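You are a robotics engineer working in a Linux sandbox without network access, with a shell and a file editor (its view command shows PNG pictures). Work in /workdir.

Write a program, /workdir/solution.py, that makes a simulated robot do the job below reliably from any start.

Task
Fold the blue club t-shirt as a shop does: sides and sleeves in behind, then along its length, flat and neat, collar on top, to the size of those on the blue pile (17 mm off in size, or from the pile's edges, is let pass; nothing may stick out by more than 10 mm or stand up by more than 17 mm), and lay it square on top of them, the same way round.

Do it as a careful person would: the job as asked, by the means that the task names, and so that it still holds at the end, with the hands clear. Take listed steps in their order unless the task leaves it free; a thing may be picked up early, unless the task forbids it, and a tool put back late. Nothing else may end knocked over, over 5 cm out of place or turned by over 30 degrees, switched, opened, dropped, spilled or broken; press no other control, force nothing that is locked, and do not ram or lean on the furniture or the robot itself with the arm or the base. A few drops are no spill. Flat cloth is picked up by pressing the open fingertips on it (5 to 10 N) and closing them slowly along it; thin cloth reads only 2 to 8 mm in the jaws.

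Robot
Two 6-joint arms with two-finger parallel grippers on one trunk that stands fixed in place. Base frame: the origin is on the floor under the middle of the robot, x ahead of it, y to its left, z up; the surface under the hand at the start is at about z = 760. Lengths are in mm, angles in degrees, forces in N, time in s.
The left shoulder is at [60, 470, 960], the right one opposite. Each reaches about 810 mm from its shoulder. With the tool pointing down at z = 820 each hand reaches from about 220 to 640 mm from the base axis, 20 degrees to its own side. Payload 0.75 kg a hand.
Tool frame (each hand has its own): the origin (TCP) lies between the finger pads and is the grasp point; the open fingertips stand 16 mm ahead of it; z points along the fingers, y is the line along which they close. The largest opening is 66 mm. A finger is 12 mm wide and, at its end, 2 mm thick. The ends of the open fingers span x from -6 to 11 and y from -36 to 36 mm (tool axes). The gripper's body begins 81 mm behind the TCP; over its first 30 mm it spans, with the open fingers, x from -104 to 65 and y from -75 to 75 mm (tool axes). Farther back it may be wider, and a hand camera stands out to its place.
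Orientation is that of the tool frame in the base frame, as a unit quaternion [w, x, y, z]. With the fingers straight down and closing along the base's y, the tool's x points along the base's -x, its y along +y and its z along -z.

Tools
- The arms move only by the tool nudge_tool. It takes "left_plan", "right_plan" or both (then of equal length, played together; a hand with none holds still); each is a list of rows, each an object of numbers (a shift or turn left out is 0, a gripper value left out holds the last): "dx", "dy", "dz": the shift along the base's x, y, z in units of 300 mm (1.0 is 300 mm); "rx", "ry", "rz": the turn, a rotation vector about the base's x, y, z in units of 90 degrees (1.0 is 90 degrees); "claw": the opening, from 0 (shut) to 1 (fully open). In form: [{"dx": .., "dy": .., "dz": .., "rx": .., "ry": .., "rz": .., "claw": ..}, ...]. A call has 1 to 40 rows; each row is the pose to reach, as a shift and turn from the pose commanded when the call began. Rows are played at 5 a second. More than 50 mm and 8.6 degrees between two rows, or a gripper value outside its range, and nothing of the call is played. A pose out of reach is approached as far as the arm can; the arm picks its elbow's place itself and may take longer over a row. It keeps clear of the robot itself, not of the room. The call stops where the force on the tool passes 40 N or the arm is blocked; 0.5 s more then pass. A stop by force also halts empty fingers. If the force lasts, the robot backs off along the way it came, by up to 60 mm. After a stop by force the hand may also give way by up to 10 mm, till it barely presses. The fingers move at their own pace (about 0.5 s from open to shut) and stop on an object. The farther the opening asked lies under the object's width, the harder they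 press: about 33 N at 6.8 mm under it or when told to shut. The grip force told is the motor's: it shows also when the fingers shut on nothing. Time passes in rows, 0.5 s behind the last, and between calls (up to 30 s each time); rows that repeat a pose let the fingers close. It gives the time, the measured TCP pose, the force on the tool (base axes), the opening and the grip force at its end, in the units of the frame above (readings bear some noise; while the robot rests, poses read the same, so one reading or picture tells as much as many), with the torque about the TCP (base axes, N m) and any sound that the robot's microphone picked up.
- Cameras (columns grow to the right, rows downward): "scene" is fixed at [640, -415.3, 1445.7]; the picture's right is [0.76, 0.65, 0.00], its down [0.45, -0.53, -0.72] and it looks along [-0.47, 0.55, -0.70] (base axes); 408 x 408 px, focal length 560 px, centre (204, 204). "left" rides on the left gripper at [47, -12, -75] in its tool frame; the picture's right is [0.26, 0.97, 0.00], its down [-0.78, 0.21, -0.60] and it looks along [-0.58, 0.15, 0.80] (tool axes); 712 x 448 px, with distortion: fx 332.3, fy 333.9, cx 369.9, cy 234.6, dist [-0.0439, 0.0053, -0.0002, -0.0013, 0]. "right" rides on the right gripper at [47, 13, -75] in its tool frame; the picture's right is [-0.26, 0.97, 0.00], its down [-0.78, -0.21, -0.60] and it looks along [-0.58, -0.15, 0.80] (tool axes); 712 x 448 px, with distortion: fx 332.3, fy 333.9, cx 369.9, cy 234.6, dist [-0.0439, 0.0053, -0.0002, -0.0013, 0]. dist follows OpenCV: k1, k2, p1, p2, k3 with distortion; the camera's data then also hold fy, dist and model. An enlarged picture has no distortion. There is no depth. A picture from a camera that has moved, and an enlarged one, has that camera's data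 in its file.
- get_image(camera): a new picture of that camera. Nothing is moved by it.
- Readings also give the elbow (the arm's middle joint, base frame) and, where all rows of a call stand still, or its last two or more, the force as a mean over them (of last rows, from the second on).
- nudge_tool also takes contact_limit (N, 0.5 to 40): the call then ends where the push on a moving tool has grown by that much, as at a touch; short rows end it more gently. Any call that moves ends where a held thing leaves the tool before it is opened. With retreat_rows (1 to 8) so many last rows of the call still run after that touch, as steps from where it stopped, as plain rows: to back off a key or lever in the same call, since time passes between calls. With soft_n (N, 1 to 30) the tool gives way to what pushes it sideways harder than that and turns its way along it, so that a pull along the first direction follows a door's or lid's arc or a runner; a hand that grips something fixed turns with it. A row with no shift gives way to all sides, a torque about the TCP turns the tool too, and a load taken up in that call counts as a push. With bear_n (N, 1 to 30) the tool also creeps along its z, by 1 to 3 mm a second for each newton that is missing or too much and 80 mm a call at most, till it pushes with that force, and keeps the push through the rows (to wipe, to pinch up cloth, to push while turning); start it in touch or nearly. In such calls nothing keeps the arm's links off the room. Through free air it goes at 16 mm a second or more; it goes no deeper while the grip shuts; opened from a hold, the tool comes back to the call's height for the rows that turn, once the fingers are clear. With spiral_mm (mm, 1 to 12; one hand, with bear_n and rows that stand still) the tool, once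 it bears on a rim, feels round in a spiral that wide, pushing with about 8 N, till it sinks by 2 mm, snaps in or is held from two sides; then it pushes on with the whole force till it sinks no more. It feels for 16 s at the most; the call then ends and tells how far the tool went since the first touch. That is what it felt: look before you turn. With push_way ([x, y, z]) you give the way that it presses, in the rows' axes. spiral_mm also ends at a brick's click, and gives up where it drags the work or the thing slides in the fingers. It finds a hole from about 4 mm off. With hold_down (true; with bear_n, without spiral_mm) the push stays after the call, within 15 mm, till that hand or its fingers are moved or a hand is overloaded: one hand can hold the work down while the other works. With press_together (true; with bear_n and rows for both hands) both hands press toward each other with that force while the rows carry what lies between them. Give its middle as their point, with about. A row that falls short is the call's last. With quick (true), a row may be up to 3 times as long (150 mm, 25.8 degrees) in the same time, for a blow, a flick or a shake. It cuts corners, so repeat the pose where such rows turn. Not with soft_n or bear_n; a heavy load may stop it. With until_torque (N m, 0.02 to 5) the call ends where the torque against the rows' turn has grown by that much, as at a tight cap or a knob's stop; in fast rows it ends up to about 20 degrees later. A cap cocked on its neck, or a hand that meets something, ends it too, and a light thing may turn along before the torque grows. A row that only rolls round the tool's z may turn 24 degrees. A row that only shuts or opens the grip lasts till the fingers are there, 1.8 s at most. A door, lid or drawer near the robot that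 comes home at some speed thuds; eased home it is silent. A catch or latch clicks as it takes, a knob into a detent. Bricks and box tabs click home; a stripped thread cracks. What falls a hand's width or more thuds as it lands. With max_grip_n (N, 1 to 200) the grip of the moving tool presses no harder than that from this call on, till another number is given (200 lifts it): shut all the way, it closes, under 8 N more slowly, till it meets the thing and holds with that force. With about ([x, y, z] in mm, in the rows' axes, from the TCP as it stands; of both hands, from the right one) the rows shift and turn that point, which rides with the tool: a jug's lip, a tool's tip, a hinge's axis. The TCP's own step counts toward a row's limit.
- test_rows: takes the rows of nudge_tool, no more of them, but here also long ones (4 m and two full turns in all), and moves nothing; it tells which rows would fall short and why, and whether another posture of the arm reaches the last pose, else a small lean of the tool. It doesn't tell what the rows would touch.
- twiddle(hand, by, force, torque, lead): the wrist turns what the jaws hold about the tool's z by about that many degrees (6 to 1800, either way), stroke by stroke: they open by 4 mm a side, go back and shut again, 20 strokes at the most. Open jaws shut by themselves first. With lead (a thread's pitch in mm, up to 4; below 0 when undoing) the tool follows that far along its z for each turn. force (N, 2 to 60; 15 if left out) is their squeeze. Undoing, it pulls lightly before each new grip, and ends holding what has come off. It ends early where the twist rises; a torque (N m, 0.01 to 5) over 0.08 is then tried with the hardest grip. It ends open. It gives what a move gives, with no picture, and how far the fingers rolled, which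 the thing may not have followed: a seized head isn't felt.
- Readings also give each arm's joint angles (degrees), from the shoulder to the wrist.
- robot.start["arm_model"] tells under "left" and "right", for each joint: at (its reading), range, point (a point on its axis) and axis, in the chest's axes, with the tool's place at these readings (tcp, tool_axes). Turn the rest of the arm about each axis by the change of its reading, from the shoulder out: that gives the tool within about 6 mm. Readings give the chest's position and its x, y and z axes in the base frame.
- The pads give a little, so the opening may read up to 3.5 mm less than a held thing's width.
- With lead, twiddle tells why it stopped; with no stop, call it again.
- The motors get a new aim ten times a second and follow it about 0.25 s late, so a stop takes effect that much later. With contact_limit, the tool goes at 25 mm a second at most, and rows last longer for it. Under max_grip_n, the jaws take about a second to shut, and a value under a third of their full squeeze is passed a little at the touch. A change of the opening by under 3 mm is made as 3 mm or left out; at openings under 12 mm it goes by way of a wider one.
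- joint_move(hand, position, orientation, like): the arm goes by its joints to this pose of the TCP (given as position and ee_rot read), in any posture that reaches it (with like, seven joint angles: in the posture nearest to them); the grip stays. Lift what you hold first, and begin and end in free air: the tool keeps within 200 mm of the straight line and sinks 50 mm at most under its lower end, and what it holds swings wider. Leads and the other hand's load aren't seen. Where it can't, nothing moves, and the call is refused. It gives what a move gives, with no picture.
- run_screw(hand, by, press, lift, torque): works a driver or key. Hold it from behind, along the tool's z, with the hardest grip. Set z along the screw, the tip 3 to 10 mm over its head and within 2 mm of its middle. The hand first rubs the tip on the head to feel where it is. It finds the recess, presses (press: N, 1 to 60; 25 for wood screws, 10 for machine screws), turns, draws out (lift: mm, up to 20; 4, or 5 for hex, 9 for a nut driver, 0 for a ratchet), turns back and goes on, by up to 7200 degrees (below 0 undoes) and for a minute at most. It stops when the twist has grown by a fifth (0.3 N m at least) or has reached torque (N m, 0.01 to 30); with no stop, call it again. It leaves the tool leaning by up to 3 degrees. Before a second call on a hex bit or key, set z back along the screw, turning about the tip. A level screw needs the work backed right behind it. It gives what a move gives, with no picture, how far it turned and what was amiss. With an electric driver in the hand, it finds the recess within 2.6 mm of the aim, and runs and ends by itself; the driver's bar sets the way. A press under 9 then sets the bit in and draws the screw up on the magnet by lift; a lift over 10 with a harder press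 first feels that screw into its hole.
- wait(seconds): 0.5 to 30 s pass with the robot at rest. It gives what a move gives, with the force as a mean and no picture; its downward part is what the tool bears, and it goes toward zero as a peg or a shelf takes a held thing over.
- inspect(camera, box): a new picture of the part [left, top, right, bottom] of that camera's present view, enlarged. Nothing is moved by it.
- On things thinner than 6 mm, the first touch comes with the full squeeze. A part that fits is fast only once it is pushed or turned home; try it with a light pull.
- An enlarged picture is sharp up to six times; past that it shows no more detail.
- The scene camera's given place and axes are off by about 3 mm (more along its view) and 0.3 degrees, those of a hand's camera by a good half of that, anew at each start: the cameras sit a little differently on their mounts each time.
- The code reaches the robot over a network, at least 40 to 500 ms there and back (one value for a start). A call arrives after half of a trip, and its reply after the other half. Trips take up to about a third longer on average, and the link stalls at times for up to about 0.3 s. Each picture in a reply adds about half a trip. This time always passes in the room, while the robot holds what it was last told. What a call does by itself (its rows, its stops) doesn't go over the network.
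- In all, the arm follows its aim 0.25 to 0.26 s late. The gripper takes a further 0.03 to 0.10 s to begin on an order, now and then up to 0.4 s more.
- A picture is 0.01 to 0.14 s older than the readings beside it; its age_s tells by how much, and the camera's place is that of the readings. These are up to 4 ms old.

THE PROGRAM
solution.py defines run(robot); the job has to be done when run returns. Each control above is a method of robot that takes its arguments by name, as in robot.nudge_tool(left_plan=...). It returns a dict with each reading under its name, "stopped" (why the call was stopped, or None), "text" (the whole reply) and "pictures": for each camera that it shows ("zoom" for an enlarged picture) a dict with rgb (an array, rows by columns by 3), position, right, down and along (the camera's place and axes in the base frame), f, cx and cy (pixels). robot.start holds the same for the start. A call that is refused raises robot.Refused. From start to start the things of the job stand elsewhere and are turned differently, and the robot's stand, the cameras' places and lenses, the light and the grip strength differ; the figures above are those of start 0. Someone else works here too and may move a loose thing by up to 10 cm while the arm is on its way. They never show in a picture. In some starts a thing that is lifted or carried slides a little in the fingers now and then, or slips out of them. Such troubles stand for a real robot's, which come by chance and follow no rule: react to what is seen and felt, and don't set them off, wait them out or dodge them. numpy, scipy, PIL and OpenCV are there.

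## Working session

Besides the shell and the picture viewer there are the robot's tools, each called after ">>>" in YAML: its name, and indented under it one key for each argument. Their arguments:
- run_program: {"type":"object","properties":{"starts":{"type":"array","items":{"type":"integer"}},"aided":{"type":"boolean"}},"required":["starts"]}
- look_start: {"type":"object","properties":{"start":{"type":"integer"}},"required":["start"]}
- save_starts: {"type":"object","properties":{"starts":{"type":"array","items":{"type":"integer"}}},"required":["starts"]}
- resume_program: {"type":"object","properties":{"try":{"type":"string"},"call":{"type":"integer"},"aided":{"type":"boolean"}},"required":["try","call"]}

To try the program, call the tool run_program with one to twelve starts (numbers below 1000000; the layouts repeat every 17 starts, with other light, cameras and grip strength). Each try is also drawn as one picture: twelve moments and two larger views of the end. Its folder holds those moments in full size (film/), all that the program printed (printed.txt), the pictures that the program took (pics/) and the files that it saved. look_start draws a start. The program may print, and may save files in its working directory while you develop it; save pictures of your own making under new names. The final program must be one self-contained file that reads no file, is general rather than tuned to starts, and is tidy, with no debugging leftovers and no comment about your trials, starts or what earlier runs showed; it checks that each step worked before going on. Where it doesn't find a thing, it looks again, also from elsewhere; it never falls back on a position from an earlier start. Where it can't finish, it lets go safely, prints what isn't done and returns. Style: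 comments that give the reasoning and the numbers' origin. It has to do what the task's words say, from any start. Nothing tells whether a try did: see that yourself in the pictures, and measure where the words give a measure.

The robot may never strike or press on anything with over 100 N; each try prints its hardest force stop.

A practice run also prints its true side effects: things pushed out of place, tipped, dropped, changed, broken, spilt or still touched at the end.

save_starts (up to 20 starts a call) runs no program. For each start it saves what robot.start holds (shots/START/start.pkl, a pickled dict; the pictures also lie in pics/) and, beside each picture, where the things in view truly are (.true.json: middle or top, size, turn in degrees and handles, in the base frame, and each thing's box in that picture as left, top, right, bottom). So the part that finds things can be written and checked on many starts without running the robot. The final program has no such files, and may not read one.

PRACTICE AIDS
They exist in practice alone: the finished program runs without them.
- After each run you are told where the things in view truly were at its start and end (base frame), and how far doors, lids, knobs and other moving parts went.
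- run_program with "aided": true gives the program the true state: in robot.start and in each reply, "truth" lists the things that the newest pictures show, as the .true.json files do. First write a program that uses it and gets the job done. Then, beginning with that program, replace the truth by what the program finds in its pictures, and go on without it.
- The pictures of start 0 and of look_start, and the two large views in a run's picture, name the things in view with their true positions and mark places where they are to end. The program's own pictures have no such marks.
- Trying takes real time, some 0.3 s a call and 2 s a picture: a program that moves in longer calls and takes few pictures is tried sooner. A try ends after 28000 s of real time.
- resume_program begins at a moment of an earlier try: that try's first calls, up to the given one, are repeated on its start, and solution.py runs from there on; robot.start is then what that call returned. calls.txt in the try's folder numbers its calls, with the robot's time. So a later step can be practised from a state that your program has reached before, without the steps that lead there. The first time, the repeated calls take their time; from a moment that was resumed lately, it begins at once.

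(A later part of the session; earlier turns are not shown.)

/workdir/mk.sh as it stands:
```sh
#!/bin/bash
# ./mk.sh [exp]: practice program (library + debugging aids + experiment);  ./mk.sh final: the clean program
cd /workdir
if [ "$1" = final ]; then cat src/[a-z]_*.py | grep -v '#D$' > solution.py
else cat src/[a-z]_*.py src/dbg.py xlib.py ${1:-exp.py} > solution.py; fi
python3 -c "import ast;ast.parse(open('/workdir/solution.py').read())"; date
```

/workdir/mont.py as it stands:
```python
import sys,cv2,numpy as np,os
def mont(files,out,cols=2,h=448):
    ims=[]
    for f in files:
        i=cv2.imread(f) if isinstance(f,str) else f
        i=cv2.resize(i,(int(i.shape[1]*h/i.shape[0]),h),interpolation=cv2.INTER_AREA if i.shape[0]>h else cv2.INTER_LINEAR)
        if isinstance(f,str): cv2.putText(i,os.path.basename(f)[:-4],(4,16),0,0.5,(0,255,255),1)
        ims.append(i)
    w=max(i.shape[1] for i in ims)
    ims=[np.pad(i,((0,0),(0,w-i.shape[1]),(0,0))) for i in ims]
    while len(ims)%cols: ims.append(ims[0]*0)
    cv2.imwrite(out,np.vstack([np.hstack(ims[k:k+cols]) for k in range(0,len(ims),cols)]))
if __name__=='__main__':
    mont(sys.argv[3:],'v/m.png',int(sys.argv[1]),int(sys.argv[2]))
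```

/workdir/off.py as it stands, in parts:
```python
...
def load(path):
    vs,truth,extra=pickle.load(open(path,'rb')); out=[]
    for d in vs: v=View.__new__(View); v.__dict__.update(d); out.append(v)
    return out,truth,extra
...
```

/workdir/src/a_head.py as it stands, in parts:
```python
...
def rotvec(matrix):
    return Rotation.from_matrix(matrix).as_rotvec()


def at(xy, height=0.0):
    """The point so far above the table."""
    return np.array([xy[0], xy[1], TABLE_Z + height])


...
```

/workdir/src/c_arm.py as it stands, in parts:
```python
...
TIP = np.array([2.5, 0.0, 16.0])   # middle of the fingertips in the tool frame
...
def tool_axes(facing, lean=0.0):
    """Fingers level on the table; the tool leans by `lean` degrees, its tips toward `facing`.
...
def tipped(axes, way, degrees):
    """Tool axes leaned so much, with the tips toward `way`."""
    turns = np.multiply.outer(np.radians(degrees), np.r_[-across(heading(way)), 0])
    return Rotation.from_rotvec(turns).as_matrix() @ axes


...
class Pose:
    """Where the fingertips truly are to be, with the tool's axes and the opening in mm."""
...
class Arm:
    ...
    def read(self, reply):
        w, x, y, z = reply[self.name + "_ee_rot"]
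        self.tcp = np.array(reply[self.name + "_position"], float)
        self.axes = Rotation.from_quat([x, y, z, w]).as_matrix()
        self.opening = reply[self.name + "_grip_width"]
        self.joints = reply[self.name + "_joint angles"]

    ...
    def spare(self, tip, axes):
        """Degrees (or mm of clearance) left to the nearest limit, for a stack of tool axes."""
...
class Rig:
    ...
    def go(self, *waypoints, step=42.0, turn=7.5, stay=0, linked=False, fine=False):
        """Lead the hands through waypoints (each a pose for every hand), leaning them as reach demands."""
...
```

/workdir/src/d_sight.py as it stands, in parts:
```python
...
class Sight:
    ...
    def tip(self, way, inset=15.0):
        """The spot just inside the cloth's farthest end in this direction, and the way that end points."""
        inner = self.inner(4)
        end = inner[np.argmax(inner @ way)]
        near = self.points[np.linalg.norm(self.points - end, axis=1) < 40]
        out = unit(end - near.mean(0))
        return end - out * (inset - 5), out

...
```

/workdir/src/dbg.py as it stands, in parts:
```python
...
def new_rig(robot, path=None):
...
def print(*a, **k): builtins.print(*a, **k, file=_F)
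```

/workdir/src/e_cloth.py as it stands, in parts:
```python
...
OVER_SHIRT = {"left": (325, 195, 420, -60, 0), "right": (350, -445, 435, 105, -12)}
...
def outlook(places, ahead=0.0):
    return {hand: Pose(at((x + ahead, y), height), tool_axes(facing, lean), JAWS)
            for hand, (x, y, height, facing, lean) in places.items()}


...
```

View /workdir/v/m1.png

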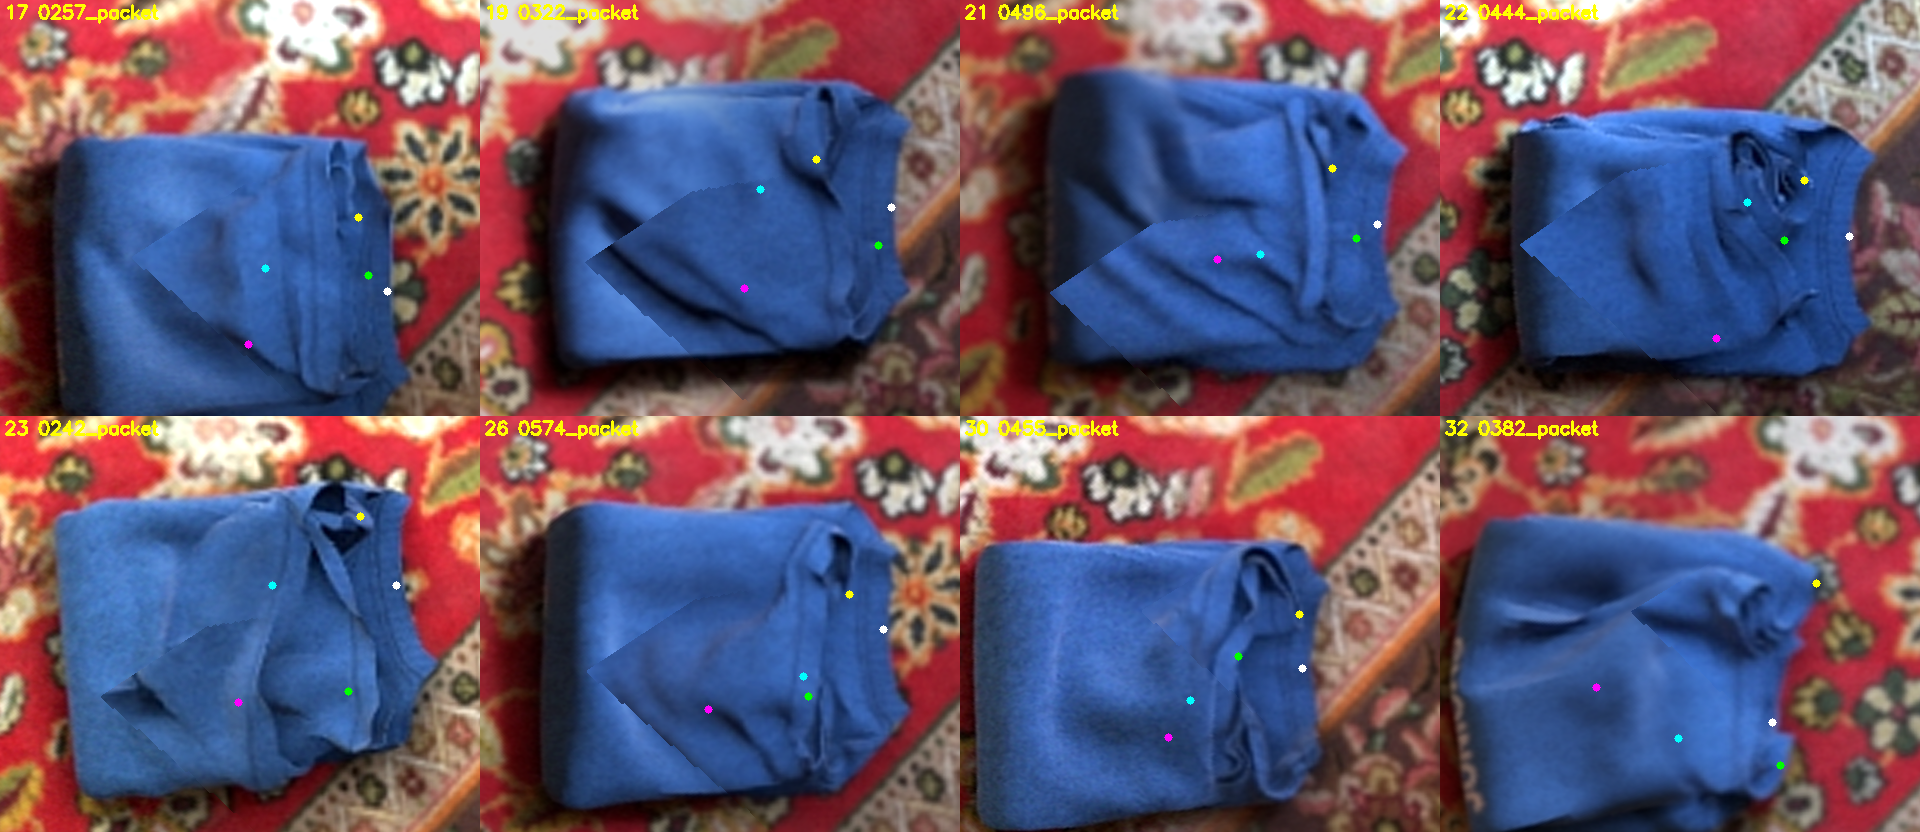

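View /workdir/v/m.png

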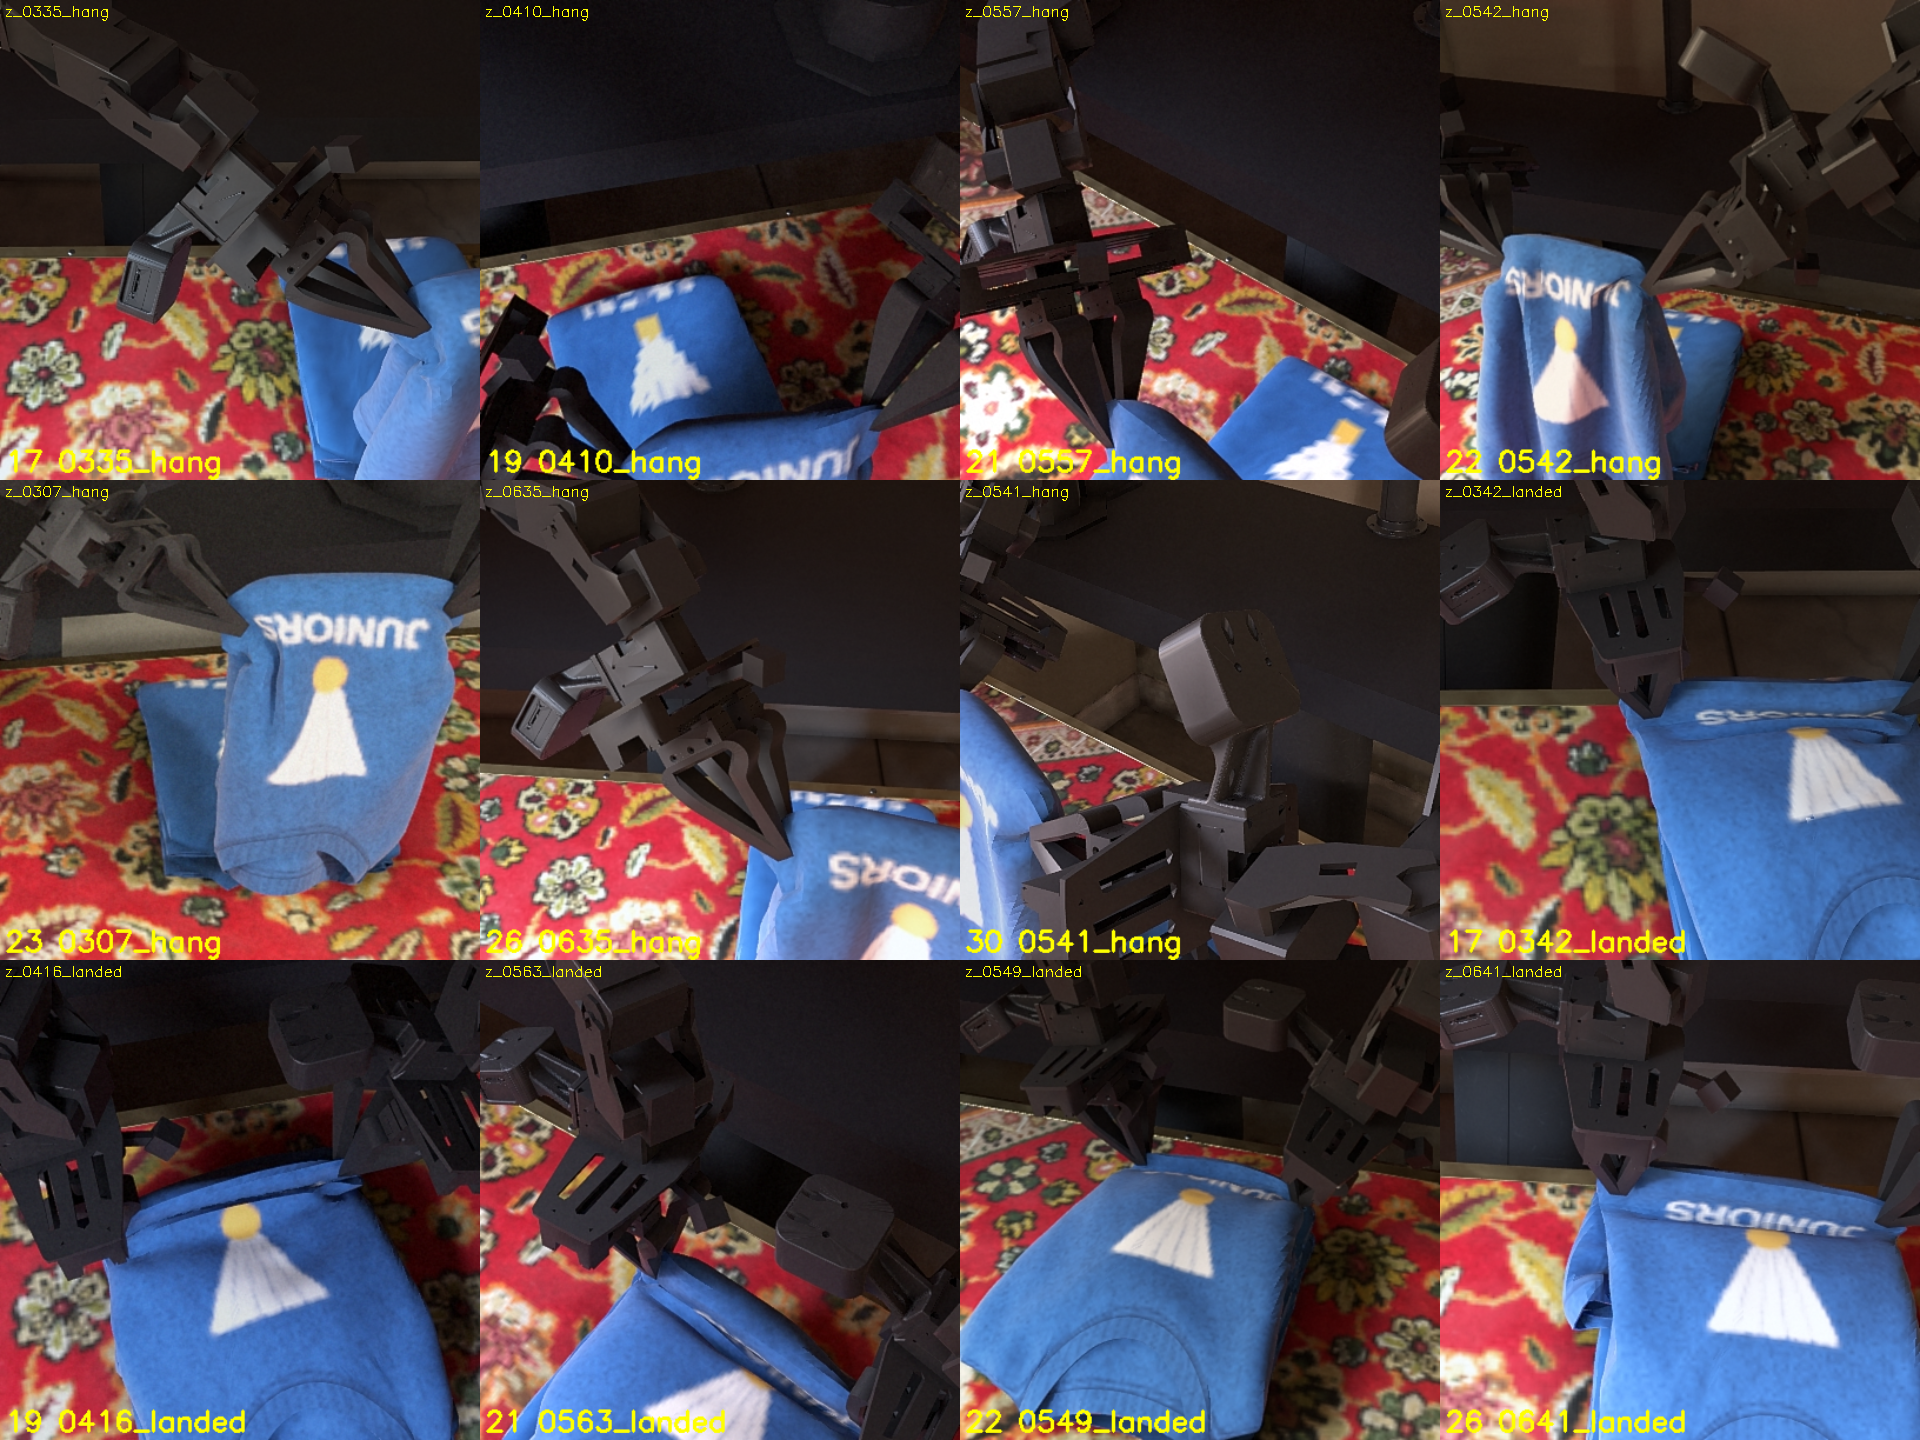

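```bash
cd /workdir && for d in runs/042_start{0,1,4,6,8,10,11,13,14} runs/048_start{17,19,21,22,23,26,30,32}; do echo "== $d"; grep -v '^   #' $d/log.txt | awk '/strip truth/{p=1} p' | grep 'DBG pinch\|flip hold\|DBG landed\|corners\|DBG spots' | head -6 | sed 's/array//g' | cut -c1-260; done; ls runs/042_start4
```

```text
== runs/042_start0
DBG pinch {'left': (([ 0.8, -1.4, 14.5]), 2.2, -176, 28), 'right': (([0.9, 0.7, 1.3]), 1.6, 9, 12)}
DBG spots [-76.  75.] [17.5 17. ]
DBG pinch {'left': (([ 3.6, -2.8,  8.9]), 6.3, 3, 24), 'right': (([ 3.2, -2. ,  3.4]), 7.3, 3, 4)}
DBG flip hold [20.5 19.1] [-72.6  78.1] length 222.5
mid corners [[-22.0, 86.0], [-13.0, -103.0], [123.0, -77.0], [102.0, 101.0]] own [[81.0, 68.0], [65.0, -74.0], [10.0, 6.0], [60.0, 3.0]] neck [122.8   3.8] top 138.0
DBG landed {'left': (([-82. ,  76.2]), np.float64(13.809838274253707), ([ 0. , -0.1, -1. ]), -84), 'right': (([-80.3, -81.2]), np.float64(10.594215902631845), ([-0. ,  0.2, -1. ]), -77)}
== runs/042_start1
DBG pinch {'left': (([ 1.3, -1.5,  3.2]), 1.8, -175, 20), 'right': (([2.4, 2.9, 3.7]), 2.6, 10, 12)}
DBG spots [-77.   78.2] [14.  20.5]
DBG pinch {'left': (([ 0.1, -4. ,  6.7]), 6.1, 6, 28), 'right': (([ 4.9, -1.9,  5.9]), 7.5, 6, 8)}
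DBG flip hold [18.  22.9] [-77.4  82.8] length 223.6153846153846
mid corners [[-12.0, 102.0], [-11.0, -89.0], [112.0, -92.0], [105.0, 97.0]] own [[63.0, 91.0], [91.0, -91.0], [21.0, 2.0], [66.0, 4.0]] neck [124.1 -11.2] top 133.0
DBG landed {'left': (([-84.9,  76.9]), np.float64(13.698138847799328), ([-0., -0., -1.]), -91), 'right': (([-80.1, -85.9]), np.float64(13.275153640056374), ([-0. ,  0.2, -1. ]), -76)}
== runs/042_start4
DBG pinch {'left': (([ 2.4, -4.4,  9.3]), 2.0, -177, 20), 'right': (([ 3.5, -1.7,  3.8]), 2.4, 3, 12)}
DBG spots [-78.   81.5] [25. 22.]
DBG pinch {'left': (([ 2.6, -2.5,  6.7]), 6.0, 0, 20), 'right': (([5.4, 4.3, 5.9]), 5.5, 0, 4)}
DBG flip hold [27.5 17.7] [-75.4  87. ] length 222.9230769230769
mid corners [[-16.0, 96.0], [-23.0, -90.0], [108.0, -80.0], [91.0, 100.0]] own [[81.0, 46.0], [62.0, -80.0], [33.0, 5.0], [73.0, 15.0]] neck [121.6  13.9] top 133.0
DBG landed {'left': (([-76.3,  77.1]), np.float64(14.677305738251903), ([-0. , -0.1, -1. ]), -90), 'right': (([-84.6, -91.5]), np.float64(7.305509584860488), ([-0. ,  0.1, -1. ]), -77)}
== runs/042_start6
DBG pinch {'left': (([ 3.5, -3.5, 14.8]), 2.0, -178, 24), 'right': (([ 1.5, -0.2,  2.2]), 2.4, 2, 12)}
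DBG spots [-78.   78.3] [20. 16.]
DBG pinch {'left': (([ 0.3, -3.3,  9. ]), 6.8, -1, 28), 'right': (([-0.8,  3.5,  4.3]), 8.2, -1, 8)}
DBG flip hold [23.3 12.5] [-77.7  77.5] length 214.96153846153845
mid corners [[-18.0, 95.0], [-1.0, -97.0], [127.0, -63.0], [86.0, 110.0]] own [[62.0, 68.0], [71.0, -70.0], [5.0, 3.0], [53.0, -5.0]] neck [124.9  16.1] top 139.0
DBG landed {'left': (([-75.6,  79.4]), np.float64(15.976148536134247), ([-0. , -0.1, -1. ]), -92), 'right': (([-84.9, -80.7]), np.float64(11.899208914012092), ([-0. ,  0.2, -1. ]), -75)}
== runs/042_start8
DBG pinch {'left': (([-2.2,  2.7, 25. ]), 0.0, -178, 28), 'right': (([ 1.9, -0.4,  3.7]), 2.5, 2, 16)}
DBG pinch {'left': (([ 0.5,  1.7, 12.8]), 1.6, -178, 24), 'right': (([2. , 1.2, 3.3]), 3.3, 2, 16)}
DBG spots [-76.5  76.5] [19.5 16. ]
DBG pinch {'left': (([ 3. , -6.6,  8.4]), 7.6, 1, 28), 'right': (([ 4.1, -0.9,  7.3]), 6.6, 1, 8)}
DBG flip hold [26.1 16.9] [-73.6  80.6] length 228.65384615384616
mid corners [[-16.0, 100.0], [-6.0, -90.0], [124.0, -80.0], [110.0, 97.0]] own [[74.0, 84.0], [80.0, -76.0], [12.0, 8.0], [75.0, 5.0]] neck [121.8 -13. ] top 138.0
== runs/042_start10
DBG pinch {'left': (([ 2. , -2.7,  4.9]), 2.4, -179, 24), 'right': (([2. , 0.3, 4.2]), 4.4, 6, 20)}
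DBG spots [-81.8  83. ] [19.5 17. ]
DBG pinch {'left': (([-0.9, -6.9,  8.4]), 6.8, -7, 28), 'right': (([-1.3, -0.2,  6.7]), 6.8, 8, 12)}
DBG flip hold [26.5 17.3] [-82.4  81.7] length 215.76923076923077
mid corners [[-23.0, -90.0], [128.0, -59.0], [95.0, 103.0], [-15.0, 102.0]] own [[86.0, 94.0], [56.0, -58.0], [1.0, 18.0], [57.0, 1.0]] neck [123.4  -2. ] top 133.0
DBG landed {'left': (([-74.5,  81.9]), np.float64(15.637173191207012), ([-0., -0., -1.]), -101), 'right': (([-89.1, -84.9]), np.float64(11.120568715211334), ([-0. ,  0.4, -0.9]), -81)}
== runs/042_start11
DBG pinch {'left': (([ 3.3, -5.1,  5.9]), 2.8, -178, 20), 'right': (([0.9, 1. , 4.1]), 2.8, 2, 12)}
DBG spots [-72.8  74.7] [13.5 13.5]
DBG pinch {'left': (([ 2.4, -4.3,  8.8]), 8.7, -1, 20), 'right': (([2.2, 1. , 5.8]), 6.5, -1, 0)}
DBG flip hold [17.7 12.5] [-70.3  76.8] length 212.3846153846154
mid corners [[-9.0, 91.0], [-14.0, -83.0], [101.0, -78.0], [127.0, 62.0]] own [[102.0, 46.0], [64.0, -59.0], [14.0, 26.0], [67.0, -4.0]] neck [119.    5.4] top 138.0
DBG landed {'left': (([-77.1,  70.4]), np.float64(15.115832553189762), ([-0. , -0.1, -1. ]), -87), 'right': (([-81.9, -81.3]), np.float64(11.62150150763614), ([-0.1,  0.3, -1. ]), -75)}
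== runs/042_start13
DBG pinch {'left': (([ 0.7, -4.7,  6.9]), 3.2, -171, 32), 'right': (([2.1, 1.9, 4.3]), 2.9, 9, 20)}
DBG spots [-71.5  71. ] [25.5  6.5]
DBG pinch {'left': (([-1.4, -4.4,  4.6]), 4.7, -23, 44), 'right': (([ 5.7, -4.2,  5.4]), 5.8, 42, 20)}
DBG flip hold [29.9 10.9] [-73.1  76.5] length 217.5
mid corners [[-33.0, -97.0], [77.0, -88.0], [84.0, 91.0], [-22.0, 75.0]] own [[79.0, 23.0], [48.0, -57.0], [-18.0, -7.0], [37.0, -29.0]] neck [ 87.6 -18. ] top 139.0
DBG landed {'left': (([-72. ,  69.5]), np.float64(14.900907953184173), ([-0., -0., -1.]), -117), 'right': (([-90.6, -78.2]), np.float64(13.559611006120463), ([-0.3,  0.5, -0.8]), -58)}
== runs/042_start14
DBG pinch {'left': (([ 1.2,  1.6, 19.2]), 0.0, -177, 28), 'right': (([ 2.8, -0.1,  7.5]), 2.9, 3, 16)}
DBG pinch {'left': (([ 2.7, -3.9,  6.3]), 3.1, -177, 24), 'right': (([6.6, 2.1, 7.5]), 3.4, 3, 16)}
DBG spots [-74.5  76.5] [14.  16.5]
DBG pinch {'left': (([ 1.9, -3.7,  7.4]), 5.6, 9, 24), 'right': (([4.4, 4.1, 9.7]), 7.0, 9, 4)}
DBG flip hold [18.  13.1] [-73.2  81.5] length 222.4230769230769
mid corners [[-13.0, 93.0], [-11.0, -92.0], [102.0, -94.0], [119.0, 83.0]] own [[101.0, 63.0], [73.0, -73.0], [28.0, 31.0], [81.0, -9.0]] neck [121.7 -17.5] top 139.0
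== runs/048_start17
DBG pinch {'left': (([ 1.4, -2.5,  2.9]), 2.8, -177, 24), 'right': (([-0.6, -0.9,  4. ]), 2.5, 3, 12)}
DBG spots [-71.8  71.3] [19.5 15. ]
DBG pinch {'left': (([ 2.7, -3.5,  7. ]), 7.8, 0, 28), 'right': (([ 5.7, -0.8,  7.7]), 7.1, 0, 4)}
DBG flip hold [23.  15.8] [-69.1  77. ] length 219.69230769230768
DBG landed {'left': (([-69.9,  68.5]), np.float64(15.734118744129319), ([ 0. , -0.5, -0.9]), -85), 'right': (([-77.4, -80.5]), np.float64(13.30440569374764), ([ 0.2,  0.2, -1. ]), -87)}
0371_exam corners [[-84.0, 85.0], [-102.0, -86.0], [115.0, -78.0], [98.0, 97.0]] own [[47.0, -3.0], [36.0, -49.0], [45.0, 20.0], [50.0, -13.0]] neck [115.  18.] top 42.0
== runs/048_start19
DBG pinch {'left': (([ 2. , -4.9,  5. ]), 2.9, -177, 16), 'right': (([4.7, 2.7, 5.8]), 2.6, 3, 4)}
DBG spots [-69.5  68.7] [19.  16.5]
DBG pinch {'left': (([ 1.5, -3.5,  8.5]), 7.5, 3, 24), 'right': (([ 4.2, -4.4,  7.6]), 6.4, 3, 4)}
DBG flip hold [22.6 21.1] [-68.2  72.6] length 227.23076923076923
DBG landed {'left': (([-77. ,  69.8]), np.float64(14.51570549056953), ([ 0. , -0.4, -0.9]), -84), 'right': (([-78. , -75.2]), np.float64(13.787923769489907), ([ 0.1,  0.1, -1. ]), -86)}
0444_exam corners [[-109.0, 80.0], [-114.0, -77.0], [123.0, -57.0], [99.0, 75.0]] own [[50.0, 39.0], [34.0, -53.0], [16.0, 40.0], [31.0, -23.0]] neck [106.9  -4.5] top 41.0
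== runs/048_start21
DBG pinch {'left': (([ 2.1, -5.2,  6.4]), 2.7, -180, 20), 'right': (([3.2, 1.2, 3.3]), 1.9, 0, 8)}
DBG spots [-74.8  73. ] [19. 18.]
DBG pinch {'left': (([ 2.3, -2.6,  7.7]), 5.3, -4, 16), 'right': (([ 2.6, -1.4,  3.6]), 7.5, -4, 8)}
DBG flip hold [21.5 19.2] [-72.4  75.6] length 222.9230769230769
DBG landed {'left': (([-73.5,  74.6]), np.float64(15.559864001407504), ([-0. , -0.3, -1. ]), -91), 'right': (([-80.6, -73.3]), np.float64(16.537653810436495), ([ 0. ,  0.2, -1. ]), -92)}
0588_exam corners [[-95.0, 87.0], [-107.0, -77.0], [125.0, -47.0], [100.0, 85.0]] own [[46.0, 13.0], [29.0, -37.0], [1.0, 11.0], [57.0, 17.0]] neck [107.2  -3.3] top 47.0
== runs/048_start22
DBG pinch {'left': (([ 2.6, -2.8, 14.5]), 0.0, -176, 24), 'right': (([1.5, 0.9, 4.3]), 3.1, -6, 4)}
DBG pinch {'left': (([ 1.6,  0.5, 14.9]), 0.0, -176, 24), 'right': (([2.8, 0.8, 2.8]), 3.6, -1, 0)}
DBG pinch {'left': (([0.2, 1.2, 4.6]), 2.7, -176, 20), 'right': (([3.4, 0.8, 3.2]), 4.2, 4, 4)}
DBG spots [-62.8  58. ] [14.5 15.5]
DBG pinch {'left': (([-3.8, -3.2,  6.9]), 3.6, -11, 24), 'right': (([-0.,  1.,  6.]), 3.6, -6, 12)}
DBG flip hold [17.8 14.5] [-66.6  58. ] length 232.69230769230768
== runs/048_start23
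DBG pinch {'left': (([ 3. , -6.3,  9.5]), 2.6, -175, 16), 'right': (([ 3.1, -2.5,  4.5]), 2.6, 10, 8)}
DBG spots [-72.   75.3] [15.5 20. ]
DBG pinch {'left': (([ 3.2, -6.7, 13.9]), 6.7, 7, 24), 'right': (([ 2.6, -1.9,  5.5]), 6.7, 7, 0)}
DBG flip hold [22.5 22.2] [-69.7  77.7] length 225.9230769230769
DBG landed {'left': (([-76.3,  69.5]), np.float64(16.367482007444323), ([-0. , -0.5, -0.9]), -91), 'right': (([-76.9, -79. ]), np.float64(14.857205177365927), ([ 0.2,  0.2, -1. ]), -93)}
0342_exam corners [[-99.0, 80.0], [-101.0, -83.0], [121.0, -64.0], [98.0, 81.0]] own [[49.0, 28.0], [58.0, -78.0], [9.0, 34.0], [32.0, -35.0]] neck [108.2 -10.1] top 40.0
== runs/048_start26
DBG pinch {'left': (([ 3.9, -2.6,  9.6]), 2.2, -180, 28), 'right': (([3.3, 1.4, 3.3]), 2.8, 0, 16)}
DBG spots [-76.   76.3] [16. 21.]
DBG pinch {'left': (([ 2.7, -3.9, 10.3]), 5.8, 2, 24), 'right': (([5.9, 0.3, 7.7]), 7.4, 2, 4)}
DBG flip hold [20.  20.9] [-73.4  82.2] length 227.3846153846154
DBG landed {'left': (([-79.2,  74.7]), np.float64(14.502907191308964), ([-0. , -0.4, -0.9]), -92), 'right': (([-77.5, -84.1]), np.float64(16.35389995909304), ([ 0.1, -0. , -1. ]), -94)}
0670_exam corners [[-116.0, -91.0], [119.0, -76.0], [114.0, 68.0], [-104.0, 86.0]] own [[16.0, 18.0], [7.0, -88.0], [9.0, -6.0], [67.0, 8.0]] neck [121.5  -2.5] top 48.0
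== runs/048_start30
DBG pinch {'left': (([ 1.4, -6. ,  6.2]), 2.9, -177, 36), 'right': (([6.3, 0.7, 6.8]), 3.6, 8, 20)}
DBG spots [-72.   72.7] [12.5 23. ]
DBG pinch {'left': (([-1. , -2.6,  3.9]), 2.9, -6, 44), 'right': (([ 5.8, -0.5,  9.2]), 6.1, 19, 16)}
DBG flip hold [15.  23.9] [-73.2  78.5] length 221.5769230769231
DBG landed {'left': (([-81.6,  74. ]), np.float64(13.737033431075247), ([-0.2, -0.7, -0.7]), -110), 'right': (([-70.4, -81.6]), np.float64(14.483611480663171), ([ 0.4,  0.1, -0.9]), -89)}
0580_exam corners [[-79.0, -94.0], [106.0, -80.0], [101.0, 91.0], [-111.0, 58.0]] own [[52.0, 19.0], [53.0, -53.0], [20.0, 37.0], [71.0, 22.0]] neck [112.4  -1.6] top 49.0
== runs/048_start32
DBG pinch {'left': (([ 2.8, -4.1,  4.5]), 3.0, -176, 16), 'right': (([0.2, 1.4, 9.8]), 4.4, 114, 36)}
DBG pinch {'right': (([0.1, 3.9, 9.3]), 5.5, 36, 20)}
DBG pinch {'right': (([0.6, 1.4, 2.2]), 4.1, 115, 0)}
DBG pinch {'left': (([ 2.3, -1.7,  4.7]), 3.3, -70, 28), 'right': (([ 0.1, -0.3,  1.7]), 3.0, -74, 0)}
home corners [[-26.0, -764.0], [124.0, -651.0], [172.0, -328.0], [-146.0, -279.0]] own [[113.0, -440.0], [-146.0, -279.0], [177.0, -337.0], [-16.0, -765.0]] neck [ 137.7 -596.2] top -13.0
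b0_first.png
b0_first.views
b0_line.png
b0_line.views
b0_open.pkl
b0_open.png
b0_open.views
b1_first.png
b1_first.views
b1_line.png
b1_line.views
b1_open.pkl
b1_open.png
b1_open.views
b2_turn.pkl
b2_turn.png
b2_turn.views
b3_turn.pkl
b3_turn.png
b3_turn.views
calls.txt
film
film.png
hemmid.views
log.txt
mid.views
packet.pkl
packet.png
packet.views
pics
pile153.views
pile167.views
pile214.views
pile228.views
pile246.views
printed.txt
ready.pkl
ready.png
ready.views
solution.py
stacked.png
stacked.views
strip.pkl
strip.png
strip.views
trouble.pkl
trouble.png
trouble.views
z_hang.png
z_landed.png
z_over.png
```

```bash
cd /workdir && ls runs/047_start1/*.png runs/046_start1/*.png runs/045_start1/*.png; python3 mont.py 2 450 $(ls runs/047_start1/*exam*.png | head -2)
```

```text
runs/045_start1/film.png
runs/045_start1/stacked.png
runs/045_start1/z_hang.png
runs/045_start1/z_landed.png
runs/046_start1/film.png
runs/046_start1/nose.png
runs/046_start1/side.png
runs/046_start1/stacked.png
runs/046_start1/z_hang.png
runs/046_start1/z_landed.png
runs/047_start1/0305_ready.png
runs/047_start1/0360_exam.png
runs/047_start1/0360_onpile.png
runs/047_start1/0395_exam.png
runs/047_start1/0395_onpile.png
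runs/047_start1/0428_exam.png
runs/047_start1/0428_onpile.png
runs/047_start1/0462_exam.png
runs/047_start1/0462_onpile.png
runs/047_start1/film.png
runs/047_start1/z_0327_hang.png
runs/047_start1/z_0333_landed.png
```

View /workdir/v/m.png

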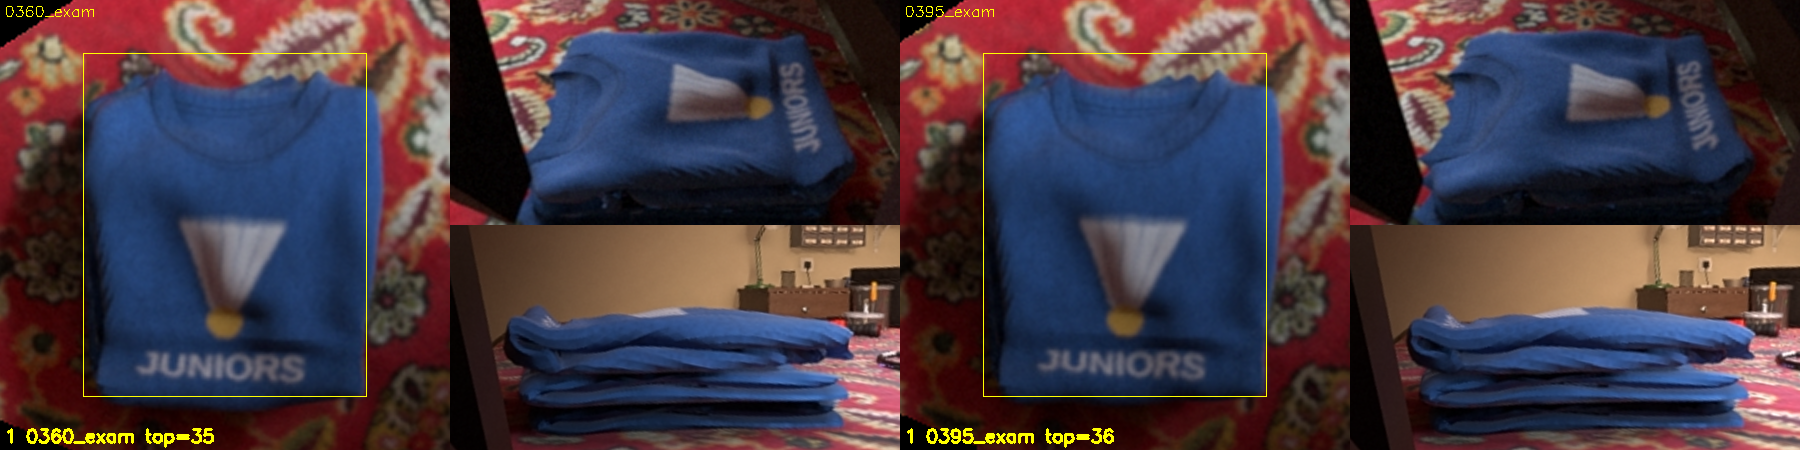

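```bash
cd /workdir && cat t_body.py; cat xlib.py | head -30; python3 mont.py 3 400 $(ls runs/048_start30/pics/*.png | awk -F/ '{split($4,a,"_"); if (a[1]+0>=238 && a[1]+0<=252) print}'); ls runs/048_start30/pics | tail -60 | tr '\n' ' '; grep -n 'state 0580\|EXAM' runs/048_start30/log.txt
```

```text
def run(robot):
    rig=new_rig(robot); R=robot
    arm=rig.arms['left']
    def rows_of(poses):
        s=arm.aim; out=[]
        for p in poses:
            tcp=p.tip-p.axes@TIP
            v=np.r_[(tcp-s.tip)/300,rotvec(p.axes@s.axes.T)/(np.pi/2)]
            out.append(dict(zip(("dx","dy","dz","rx","ry","rz"),map(float,v))))
        return out
    rig.go({'right':outlook(OVER_SHIRT)['right']}); rig.go({'right':Pose(at((400,-600),400),tool_axes(0),66)})
    res=[]
    for flip in (0,1):
        rig.go({'left':Pose(at((400,0),200),tool_axes(-40 if not flip else -180),66)})
        for y in (-20,-100,-160):
          for h in (0,40):
            for facing in (-10,-30,-50,-70):
                for lean in (0,16,32,48):
                    ax=tool_axes(facing,lean) if not flip else tool_axes(facing-140+(facing+10)*-2+0,-lean)
                    P=[Pose(at((x,y),h),ax) for x in np.arange(360,180,-6.0)]
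                    sp=[arm.spare(p.tip,ax[None])[0] for p in P]
                    ok=[i for i in range(len(P)) if sp[i]>-1]
                    if len(ok)<3: continue
                    P=P[ok[0]:]
                    try: r=R.test_rows(left_plan=rows_of(P))
                    except R.Refused as e: print('refused',e); continue
                    print(flip,y,h,facing,lean,'x0',P[0].tip[0],'lastok',360-6*ok[-1],r['text'][:420].replace('\n',' '))
                    res.append(([(p.tip,p.axes) for p in P],r['text']))
    pickle.dump(res,open('body.pkl','wb'))
    # what is the aim after a row that fell short?
    rig.go({'left':Pose(at((450,300),200),tool_axes(0),66),'right':Pose(at((400,-400),200),tool_axes(0),66)})
    r=R.nudge_tool(left_plan=[dict(dx=0.1*(i+1)) for i in range(15)],right_plan=[dict(dy=0.02*(i+1)) for i in range(15)]); print(r['text'])
    r=R.nudge_tool(left_plan=[dict(dx=-0.1)],right_plan=[dict(dy=0.05)]); print(r['text'])
    r=R.nudge_tool(left_plan=[dict(dx=-0.1)],right_plan=[dict(dy=0.05)]); print(r['text'])
def pile_truth():
    T=sorted([t for t in _LOG['truth'] or [] if t['name'].startswith('folded')],key=lambda t:-t['centre'][2])
    return [(np.array(t['centre'][:2]),t['yaw']+90,t['tilt'],t['centre'][2]) for t in T]
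def snapshot(b,name,marks=(),lines=(),state=True):
    """top picture + views + resumable state"""
    s=b.sight; t=shirt_truth(); name='%04d_%s'%(_LOG['clock'],name)
    tm=(t['own_corners']+[t['neck']]) if t else []
    if t: print(name,'truth',np.array(tm).tolist(),'top',t['top_z'],'open',t['lies_open'])
    im,_=top_view(s.views,6); im=np.ascontiguousarray(im[...,::-1])
    for c in cv2.findContours(s.cloth.astype(np.uint8),cv2.RETR_EXTERNAL,cv2.CHAIN_APPROX_SIMPLE)[0]: cv2.polylines(im,[c],True,(0,255,255),1)
    for l in lines: cv2.polylines(im,[np.int32(np.round(to_cells(np.array(l))))],True,(255,0,255),1)
    for k,p in enumerate(tm): cv2.circle(im,tuple(np.int32(np.round(to_cells(np.array(p))))),3,[(0,255,0),(0,255,255),(255,0,255),(255,255,0),(255,255,255)][k%5],-1)
    for p in marks: cv2.drawMarker(im,tuple(np.int32(np.round(to_cells(np.array(p))))),(0,0,255),cv2.MARKER_CROSS,9,2)
    r0=int((b.edge-70-150)/CELL); im=np.ascontiguousarray(im[r0:r0+400,110:760][::-1,::-1])
    cv2.putText(im,f"{start_no()} {name} e={b.edge:.0f} t={_LOG['clock']:.0f}",(4,392),0,0.6,(0,255,255),1)
    cv2.imwrite(name+'.png',im)
    dump_views(name,s.views,edge=b.edge,pile=(b.pile.origin,b.pile.angle))
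    if state:
        rig=b.rig
        d=dict(sum=rig.map.sum,weight=rig.map.weight,model=_LOG['model'],calls=_LOG.get('calls',0),edge=b.edge,more=dict(loaded=b.loaded,home=b.home,lines=b.lines),pile=(b.pile.origin,b.pile.angle),views=[v.__dict__ for v in s.views],truth=_LOG['truth'],
               arms={h:dict(a.__dict__,aim=a.aim.__dict__,pile=None) for h,a in rig.arms.items()})
        pickle.dump(d,open(name+'.pkl','wb')); print('state',name,'after call',d['calls'])
def new_bench(robot,path=None,cls=None):
    robot=Spy(robot); cls=cls or Bench
    if path is None:
        _LOG['model']={k:robot.start[k] for k in ('arm_model','chest position')}
        b=cls(robot); b.look_round(); return b
    d=pickle.load(open(path,'rb')); _LOG['model']=d['model']; _LOG['calls']=d['calls']; _LOG['truth']=d['truth']
    st=dict(robot.start)
    if 'left_position' not in st: st=dict(robot.wait(seconds=0.5))
338_left.json 338_left.png 340_left.json 340_left.png 343_left.json 343_left.png 345_left.json 345_left.png 348_left.json 348_left.png 350_left.json 350_left.png 352_left.json 352_left.png 354_left.json 354_left.png 357_left.json 357_left.png 359_left.json 359_left.png 362_left.json 362_left.png 364_left.json 364_left.png 366_left.json 366_left.png 368_left.json 368_left.png 371_left.json 371_left.png 373_left.json 373_left.png 376_left.json 376_left.png 378_left.json 378_left.png 381_left.json 381_left.png 383_left.json 383_left.png 385_left.json 385_left.png 387_left.json 387_left.png 389_left.json 389_left.png 391_left.json 391_left.png 395_left.json 395_left.png 397_left.json 397_left.png 399_left.json 399_left.png 401_left.json 401_left.png 403_left.json 403_left.png 405_left.json 405_left.png 259:EXAM 0580_exam reach [108.  92. 122. 142.] tags [0. 2. 0. 4.] h 48.0 cork None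 askew None far [40, -45, -5, -55] located [1, 1, 1, 1, 1]
263:state 0580_onpile after call 252
277:EXAM 0625_exam reach [108.  92. 122. 142.] tags [0. 2. 0. 2.] h 48.0 cork None askew None far [38, -44, -7, -55] located [1, 1, 1, 1, 1]
```

```bash
cd /workdir && cat > t37.py <<'E'
exec(open('off.py').read())
ims=[]
for s in (30,23,17):
    V,T,e=load(sorted(glob.glob(f'runs/048_start{s}/*_exam.views'))[0])
    for v in V:
        im=np.ascontiguousarray(v.rgb[...,::-1]); im[v.clear==0]//=2; ims.append(im); print(s,v.place,v.axes[:,2].round(2))
mont(ims,'v/m.png',5,250)
E
./mk.sh >/dev/null; cat off.py; python3 t37.py
```

```text
# offline helpers
import pickle,sys,glob,time,os
exec(''.join(open(f).read() for f in sorted(glob.glob('src/[a-z]_*.py'))))
from mont import mont
np.set_printoptions(precision=1,suppress=True,linewidth=170)
def load(path):
    vs,truth,extra=pickle.load(open(path,'rb')); out=[]
    for d in vs: v=View.__new__(View); v.__dict__.update(d); out.append(v)
    return out,truth,extra
def firsts():
    d={}
    for f in sorted(glob.glob('runs/02[01]_start*/first.views')): d[int(f.split('start')[1].split('/')[0])]=f
    return dict(sorted(d.items()))
def show(im,box=(200,800,-600,650),marks=(),lines=(),label=''):
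    im=np.ascontiguousarray(im[...,::-1]) if im.ndim==3 else cv2.cvtColor(np.uint8(im*255 if im.dtype!=np.uint8 else im),cv2.COLOR_GRAY2BGR)
    cols=[(0,255,0),(0,255,255),(255,0,255),(255,255,0),(255,255,255)]
    for k,l in enumerate(lines): cv2.polylines(im,[np.int32(np.round(to_cells(np.array(l))))],True,cols[(k+1)%5],1)
    for k,p in enumerate(marks): cv2.circle(im,tuple(np.int32(np.round(to_cells(p)))),3,cols[k%5],-1)
    (c0,r0),(c1,r1)=np.int32(to_cells(np.array([[box[0],box[2]],[box[1],box[3]]])))
    im=np.ascontiguousarray(im[r0:r1,c0:c1][::-1,::-1]); cv2.putText(im,label,(4,14),0,0.5,(0,255,255),1); return im
class Plot:
    """points are (d, n): d up, n to the right"""
    def __init__(s,d=(-30,450),n=(-270,270),k=2):
        s.d,s.n,s.k=d,n,k; s.im=np.full((int((d[1]-d[0])*k),int((n[1]-n[0])*k),3),255,np.uint8); s.c=0
        for v in range(-600,601,20):
            cv2.line(s.im,s.p((v,n[0])),s.p((v,n[1])),(225,225,225) if v%100 else (160,160,160)); cv2.line(s.im,s.p((d[0],v)),s.p((d[1],v)),(225,225,225) if v%100 else (160,160,160))
            if v%100==0: cv2.putText(s.im,str(v),s.p((v,n[0])),0,0.4,(0,0,0)); cv2.putText(s.im,str(v),s.p((d[0]+2,v)),0,0.4,(0,0,0))
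    def p(s,q): return (int((q[1]-s.n[0])*s.k),int((s.d[1]-q[0])*s.k))
    def line(s,P,col=None,w=1):
        if col is None: s.c+=1; col=[(255,0,0),(0,160,0),(0,0,255),(200,0,200),(0,160,200),(200,160,0),(90,90,90)][s.c%7]
        cv2.polylines(s.im,[np.int32([s.p(q) for q in P])],True,col,w,cv2.LINE_AA)
    def dots(s,P,col=(120,120,120)):
        for q in P: cv2.circle(s.im,s.p(q),1,col,-1)
def rim(mask): return from_cells(max(cv2.findContours(mask.astype(np.uint8),cv2.RETR_EXTERNAL,cv2.CHAIN_APPROX_NONE)[0],key=len)[:,0])
def corners(T):
    t=[t for t in T if t['name'].startswith('blue')][0]; return np.array(t['own_corners']+[t['neck']])[:,:2]
30 [730.6 343.4 869.2] [-0.2 -0.7 -0.8]
30 [ 350.   217.2 1194.1] [ 0.5 -0.2 -0.8]
30 [ 548.2  487.3 1065.4] [-0.1 -0.8 -0.6]
30 [ 449.9 -246.1  993.8] [ 0.2  0.9 -0.3]
30 [ 450.4 -249.7  844.7] [ 0.2  0.9 -0.3]
23 [ 422.8  220.8 1226.1] [-0.1 -0.2 -1. ]
23 [ 310.9  243.2 1208.8] [ 0.5 -0.2 -0.9]
23 [ 433.3  540.  1065.8] [-0.  -0.8 -0.6]
23 [ 344.1 -194.6  993.6] [ 0.3  0.9 -0.3]
23 [ 342.5 -195.3  846.6] [ 0.3  0.9 -0.3]
17 [ 407.3  220.2 1231.3] [-0.1 -0.2 -1. ]
17 [ 296.6  248.2 1209.2] [ 0.5 -0.2 -0.9]
17 [ 383.2  536.1 1071.5] [ 0.1 -0.8 -0.6]
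17 [ 416.4 -201.3  992.8] [ 0.1  1.  -0.3]
17 [ 412.3 -200.7  844.5] [ 0.1  1.  -0.3]
```

View /workdir/v/m.png

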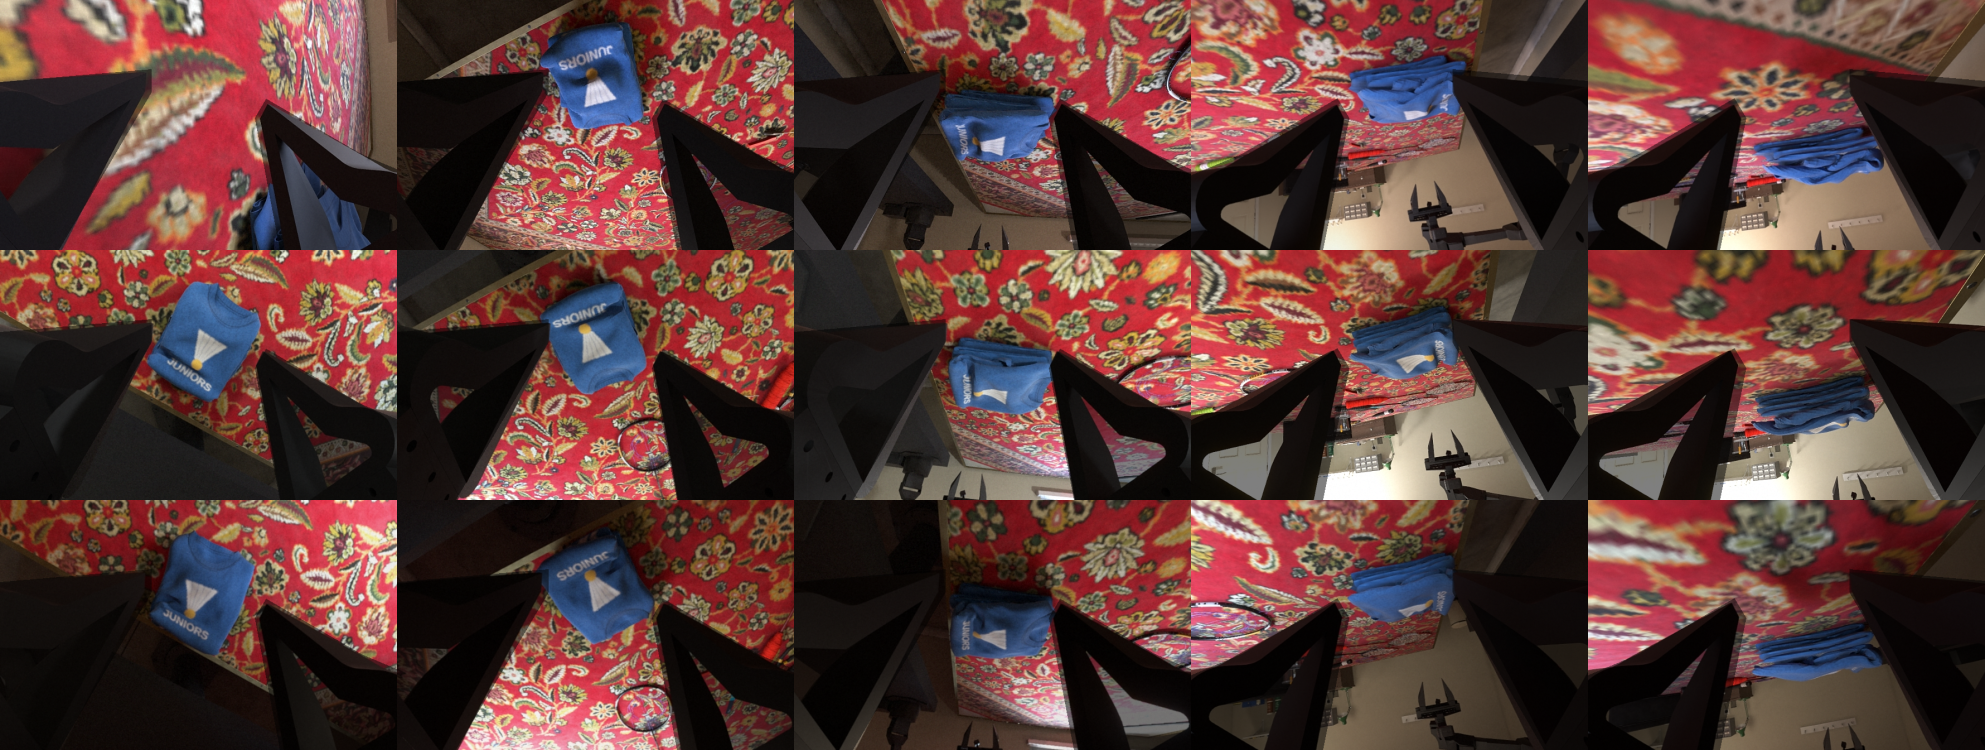

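```bash
cd /workdir && cat > t_body2.py <<'E'
def run(robot):
    rig=new_rig(robot); R=robot
    arm=rig.arms['left']
    def rows_of(poses):
        s=arm.aim; out=[]
        for p in poses:
            tcp=p.tip-p.axes@TIP
            v=np.r_[(tcp-s.tip)/300,rotvec(p.axes@s.axes.T)/(np.pi/2)]
            out.append(dict(zip(("dx","dy","dz","rx","ry","rz"),map(float,v))))
        return out
    rig.go({'right':outlook(OVER_SHIRT)['right']}); rig.go({'right':Pose(at((400,-600),400),tool_axes(0),66)})
    res=[]
    for facing,leans in ((-178,(0,12,24,36)),(-135,(0,20,36)),(-90,(0,20,35,45)),(0,(0,24,36,48))):
        rig.go({'left':Pose(at((400,0),200),tool_axes(facing),30)})
        for y in (-30,20,200):
          for h in (0,25,56,120):
            for lean in leans:
                ax=tipped(tool_axes(facing),0,lean)
                P=[Pose(at((x,y),h),ax) for x in np.arange(400,180,-6.0)]
                sp=[arm.spare(p.tip,ax[None])[0] for p in P]
                ok=[i for i in range(len(P)) if sp[i]>-1]
                if len(ok)<2: continue
                P=P[ok[0]:]
                try: r=R.test_rows(left_plan=rows_of(P))
                except R.Refused as e: print('refused',e); continue
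                print(facing,y,h,lean,'x0',P[0].tip[0],'lastok',400-6*ok[-1],r['text'][:300].replace('\n',' '))
                res.append((facing,y,h,lean,[(p.tip,p.axes) for p in P],r['text']))
    pickle.dump(res,open('body.pkl','wb'))
E
./mk.sh t_body2.py
```

```text
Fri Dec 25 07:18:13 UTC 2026
```

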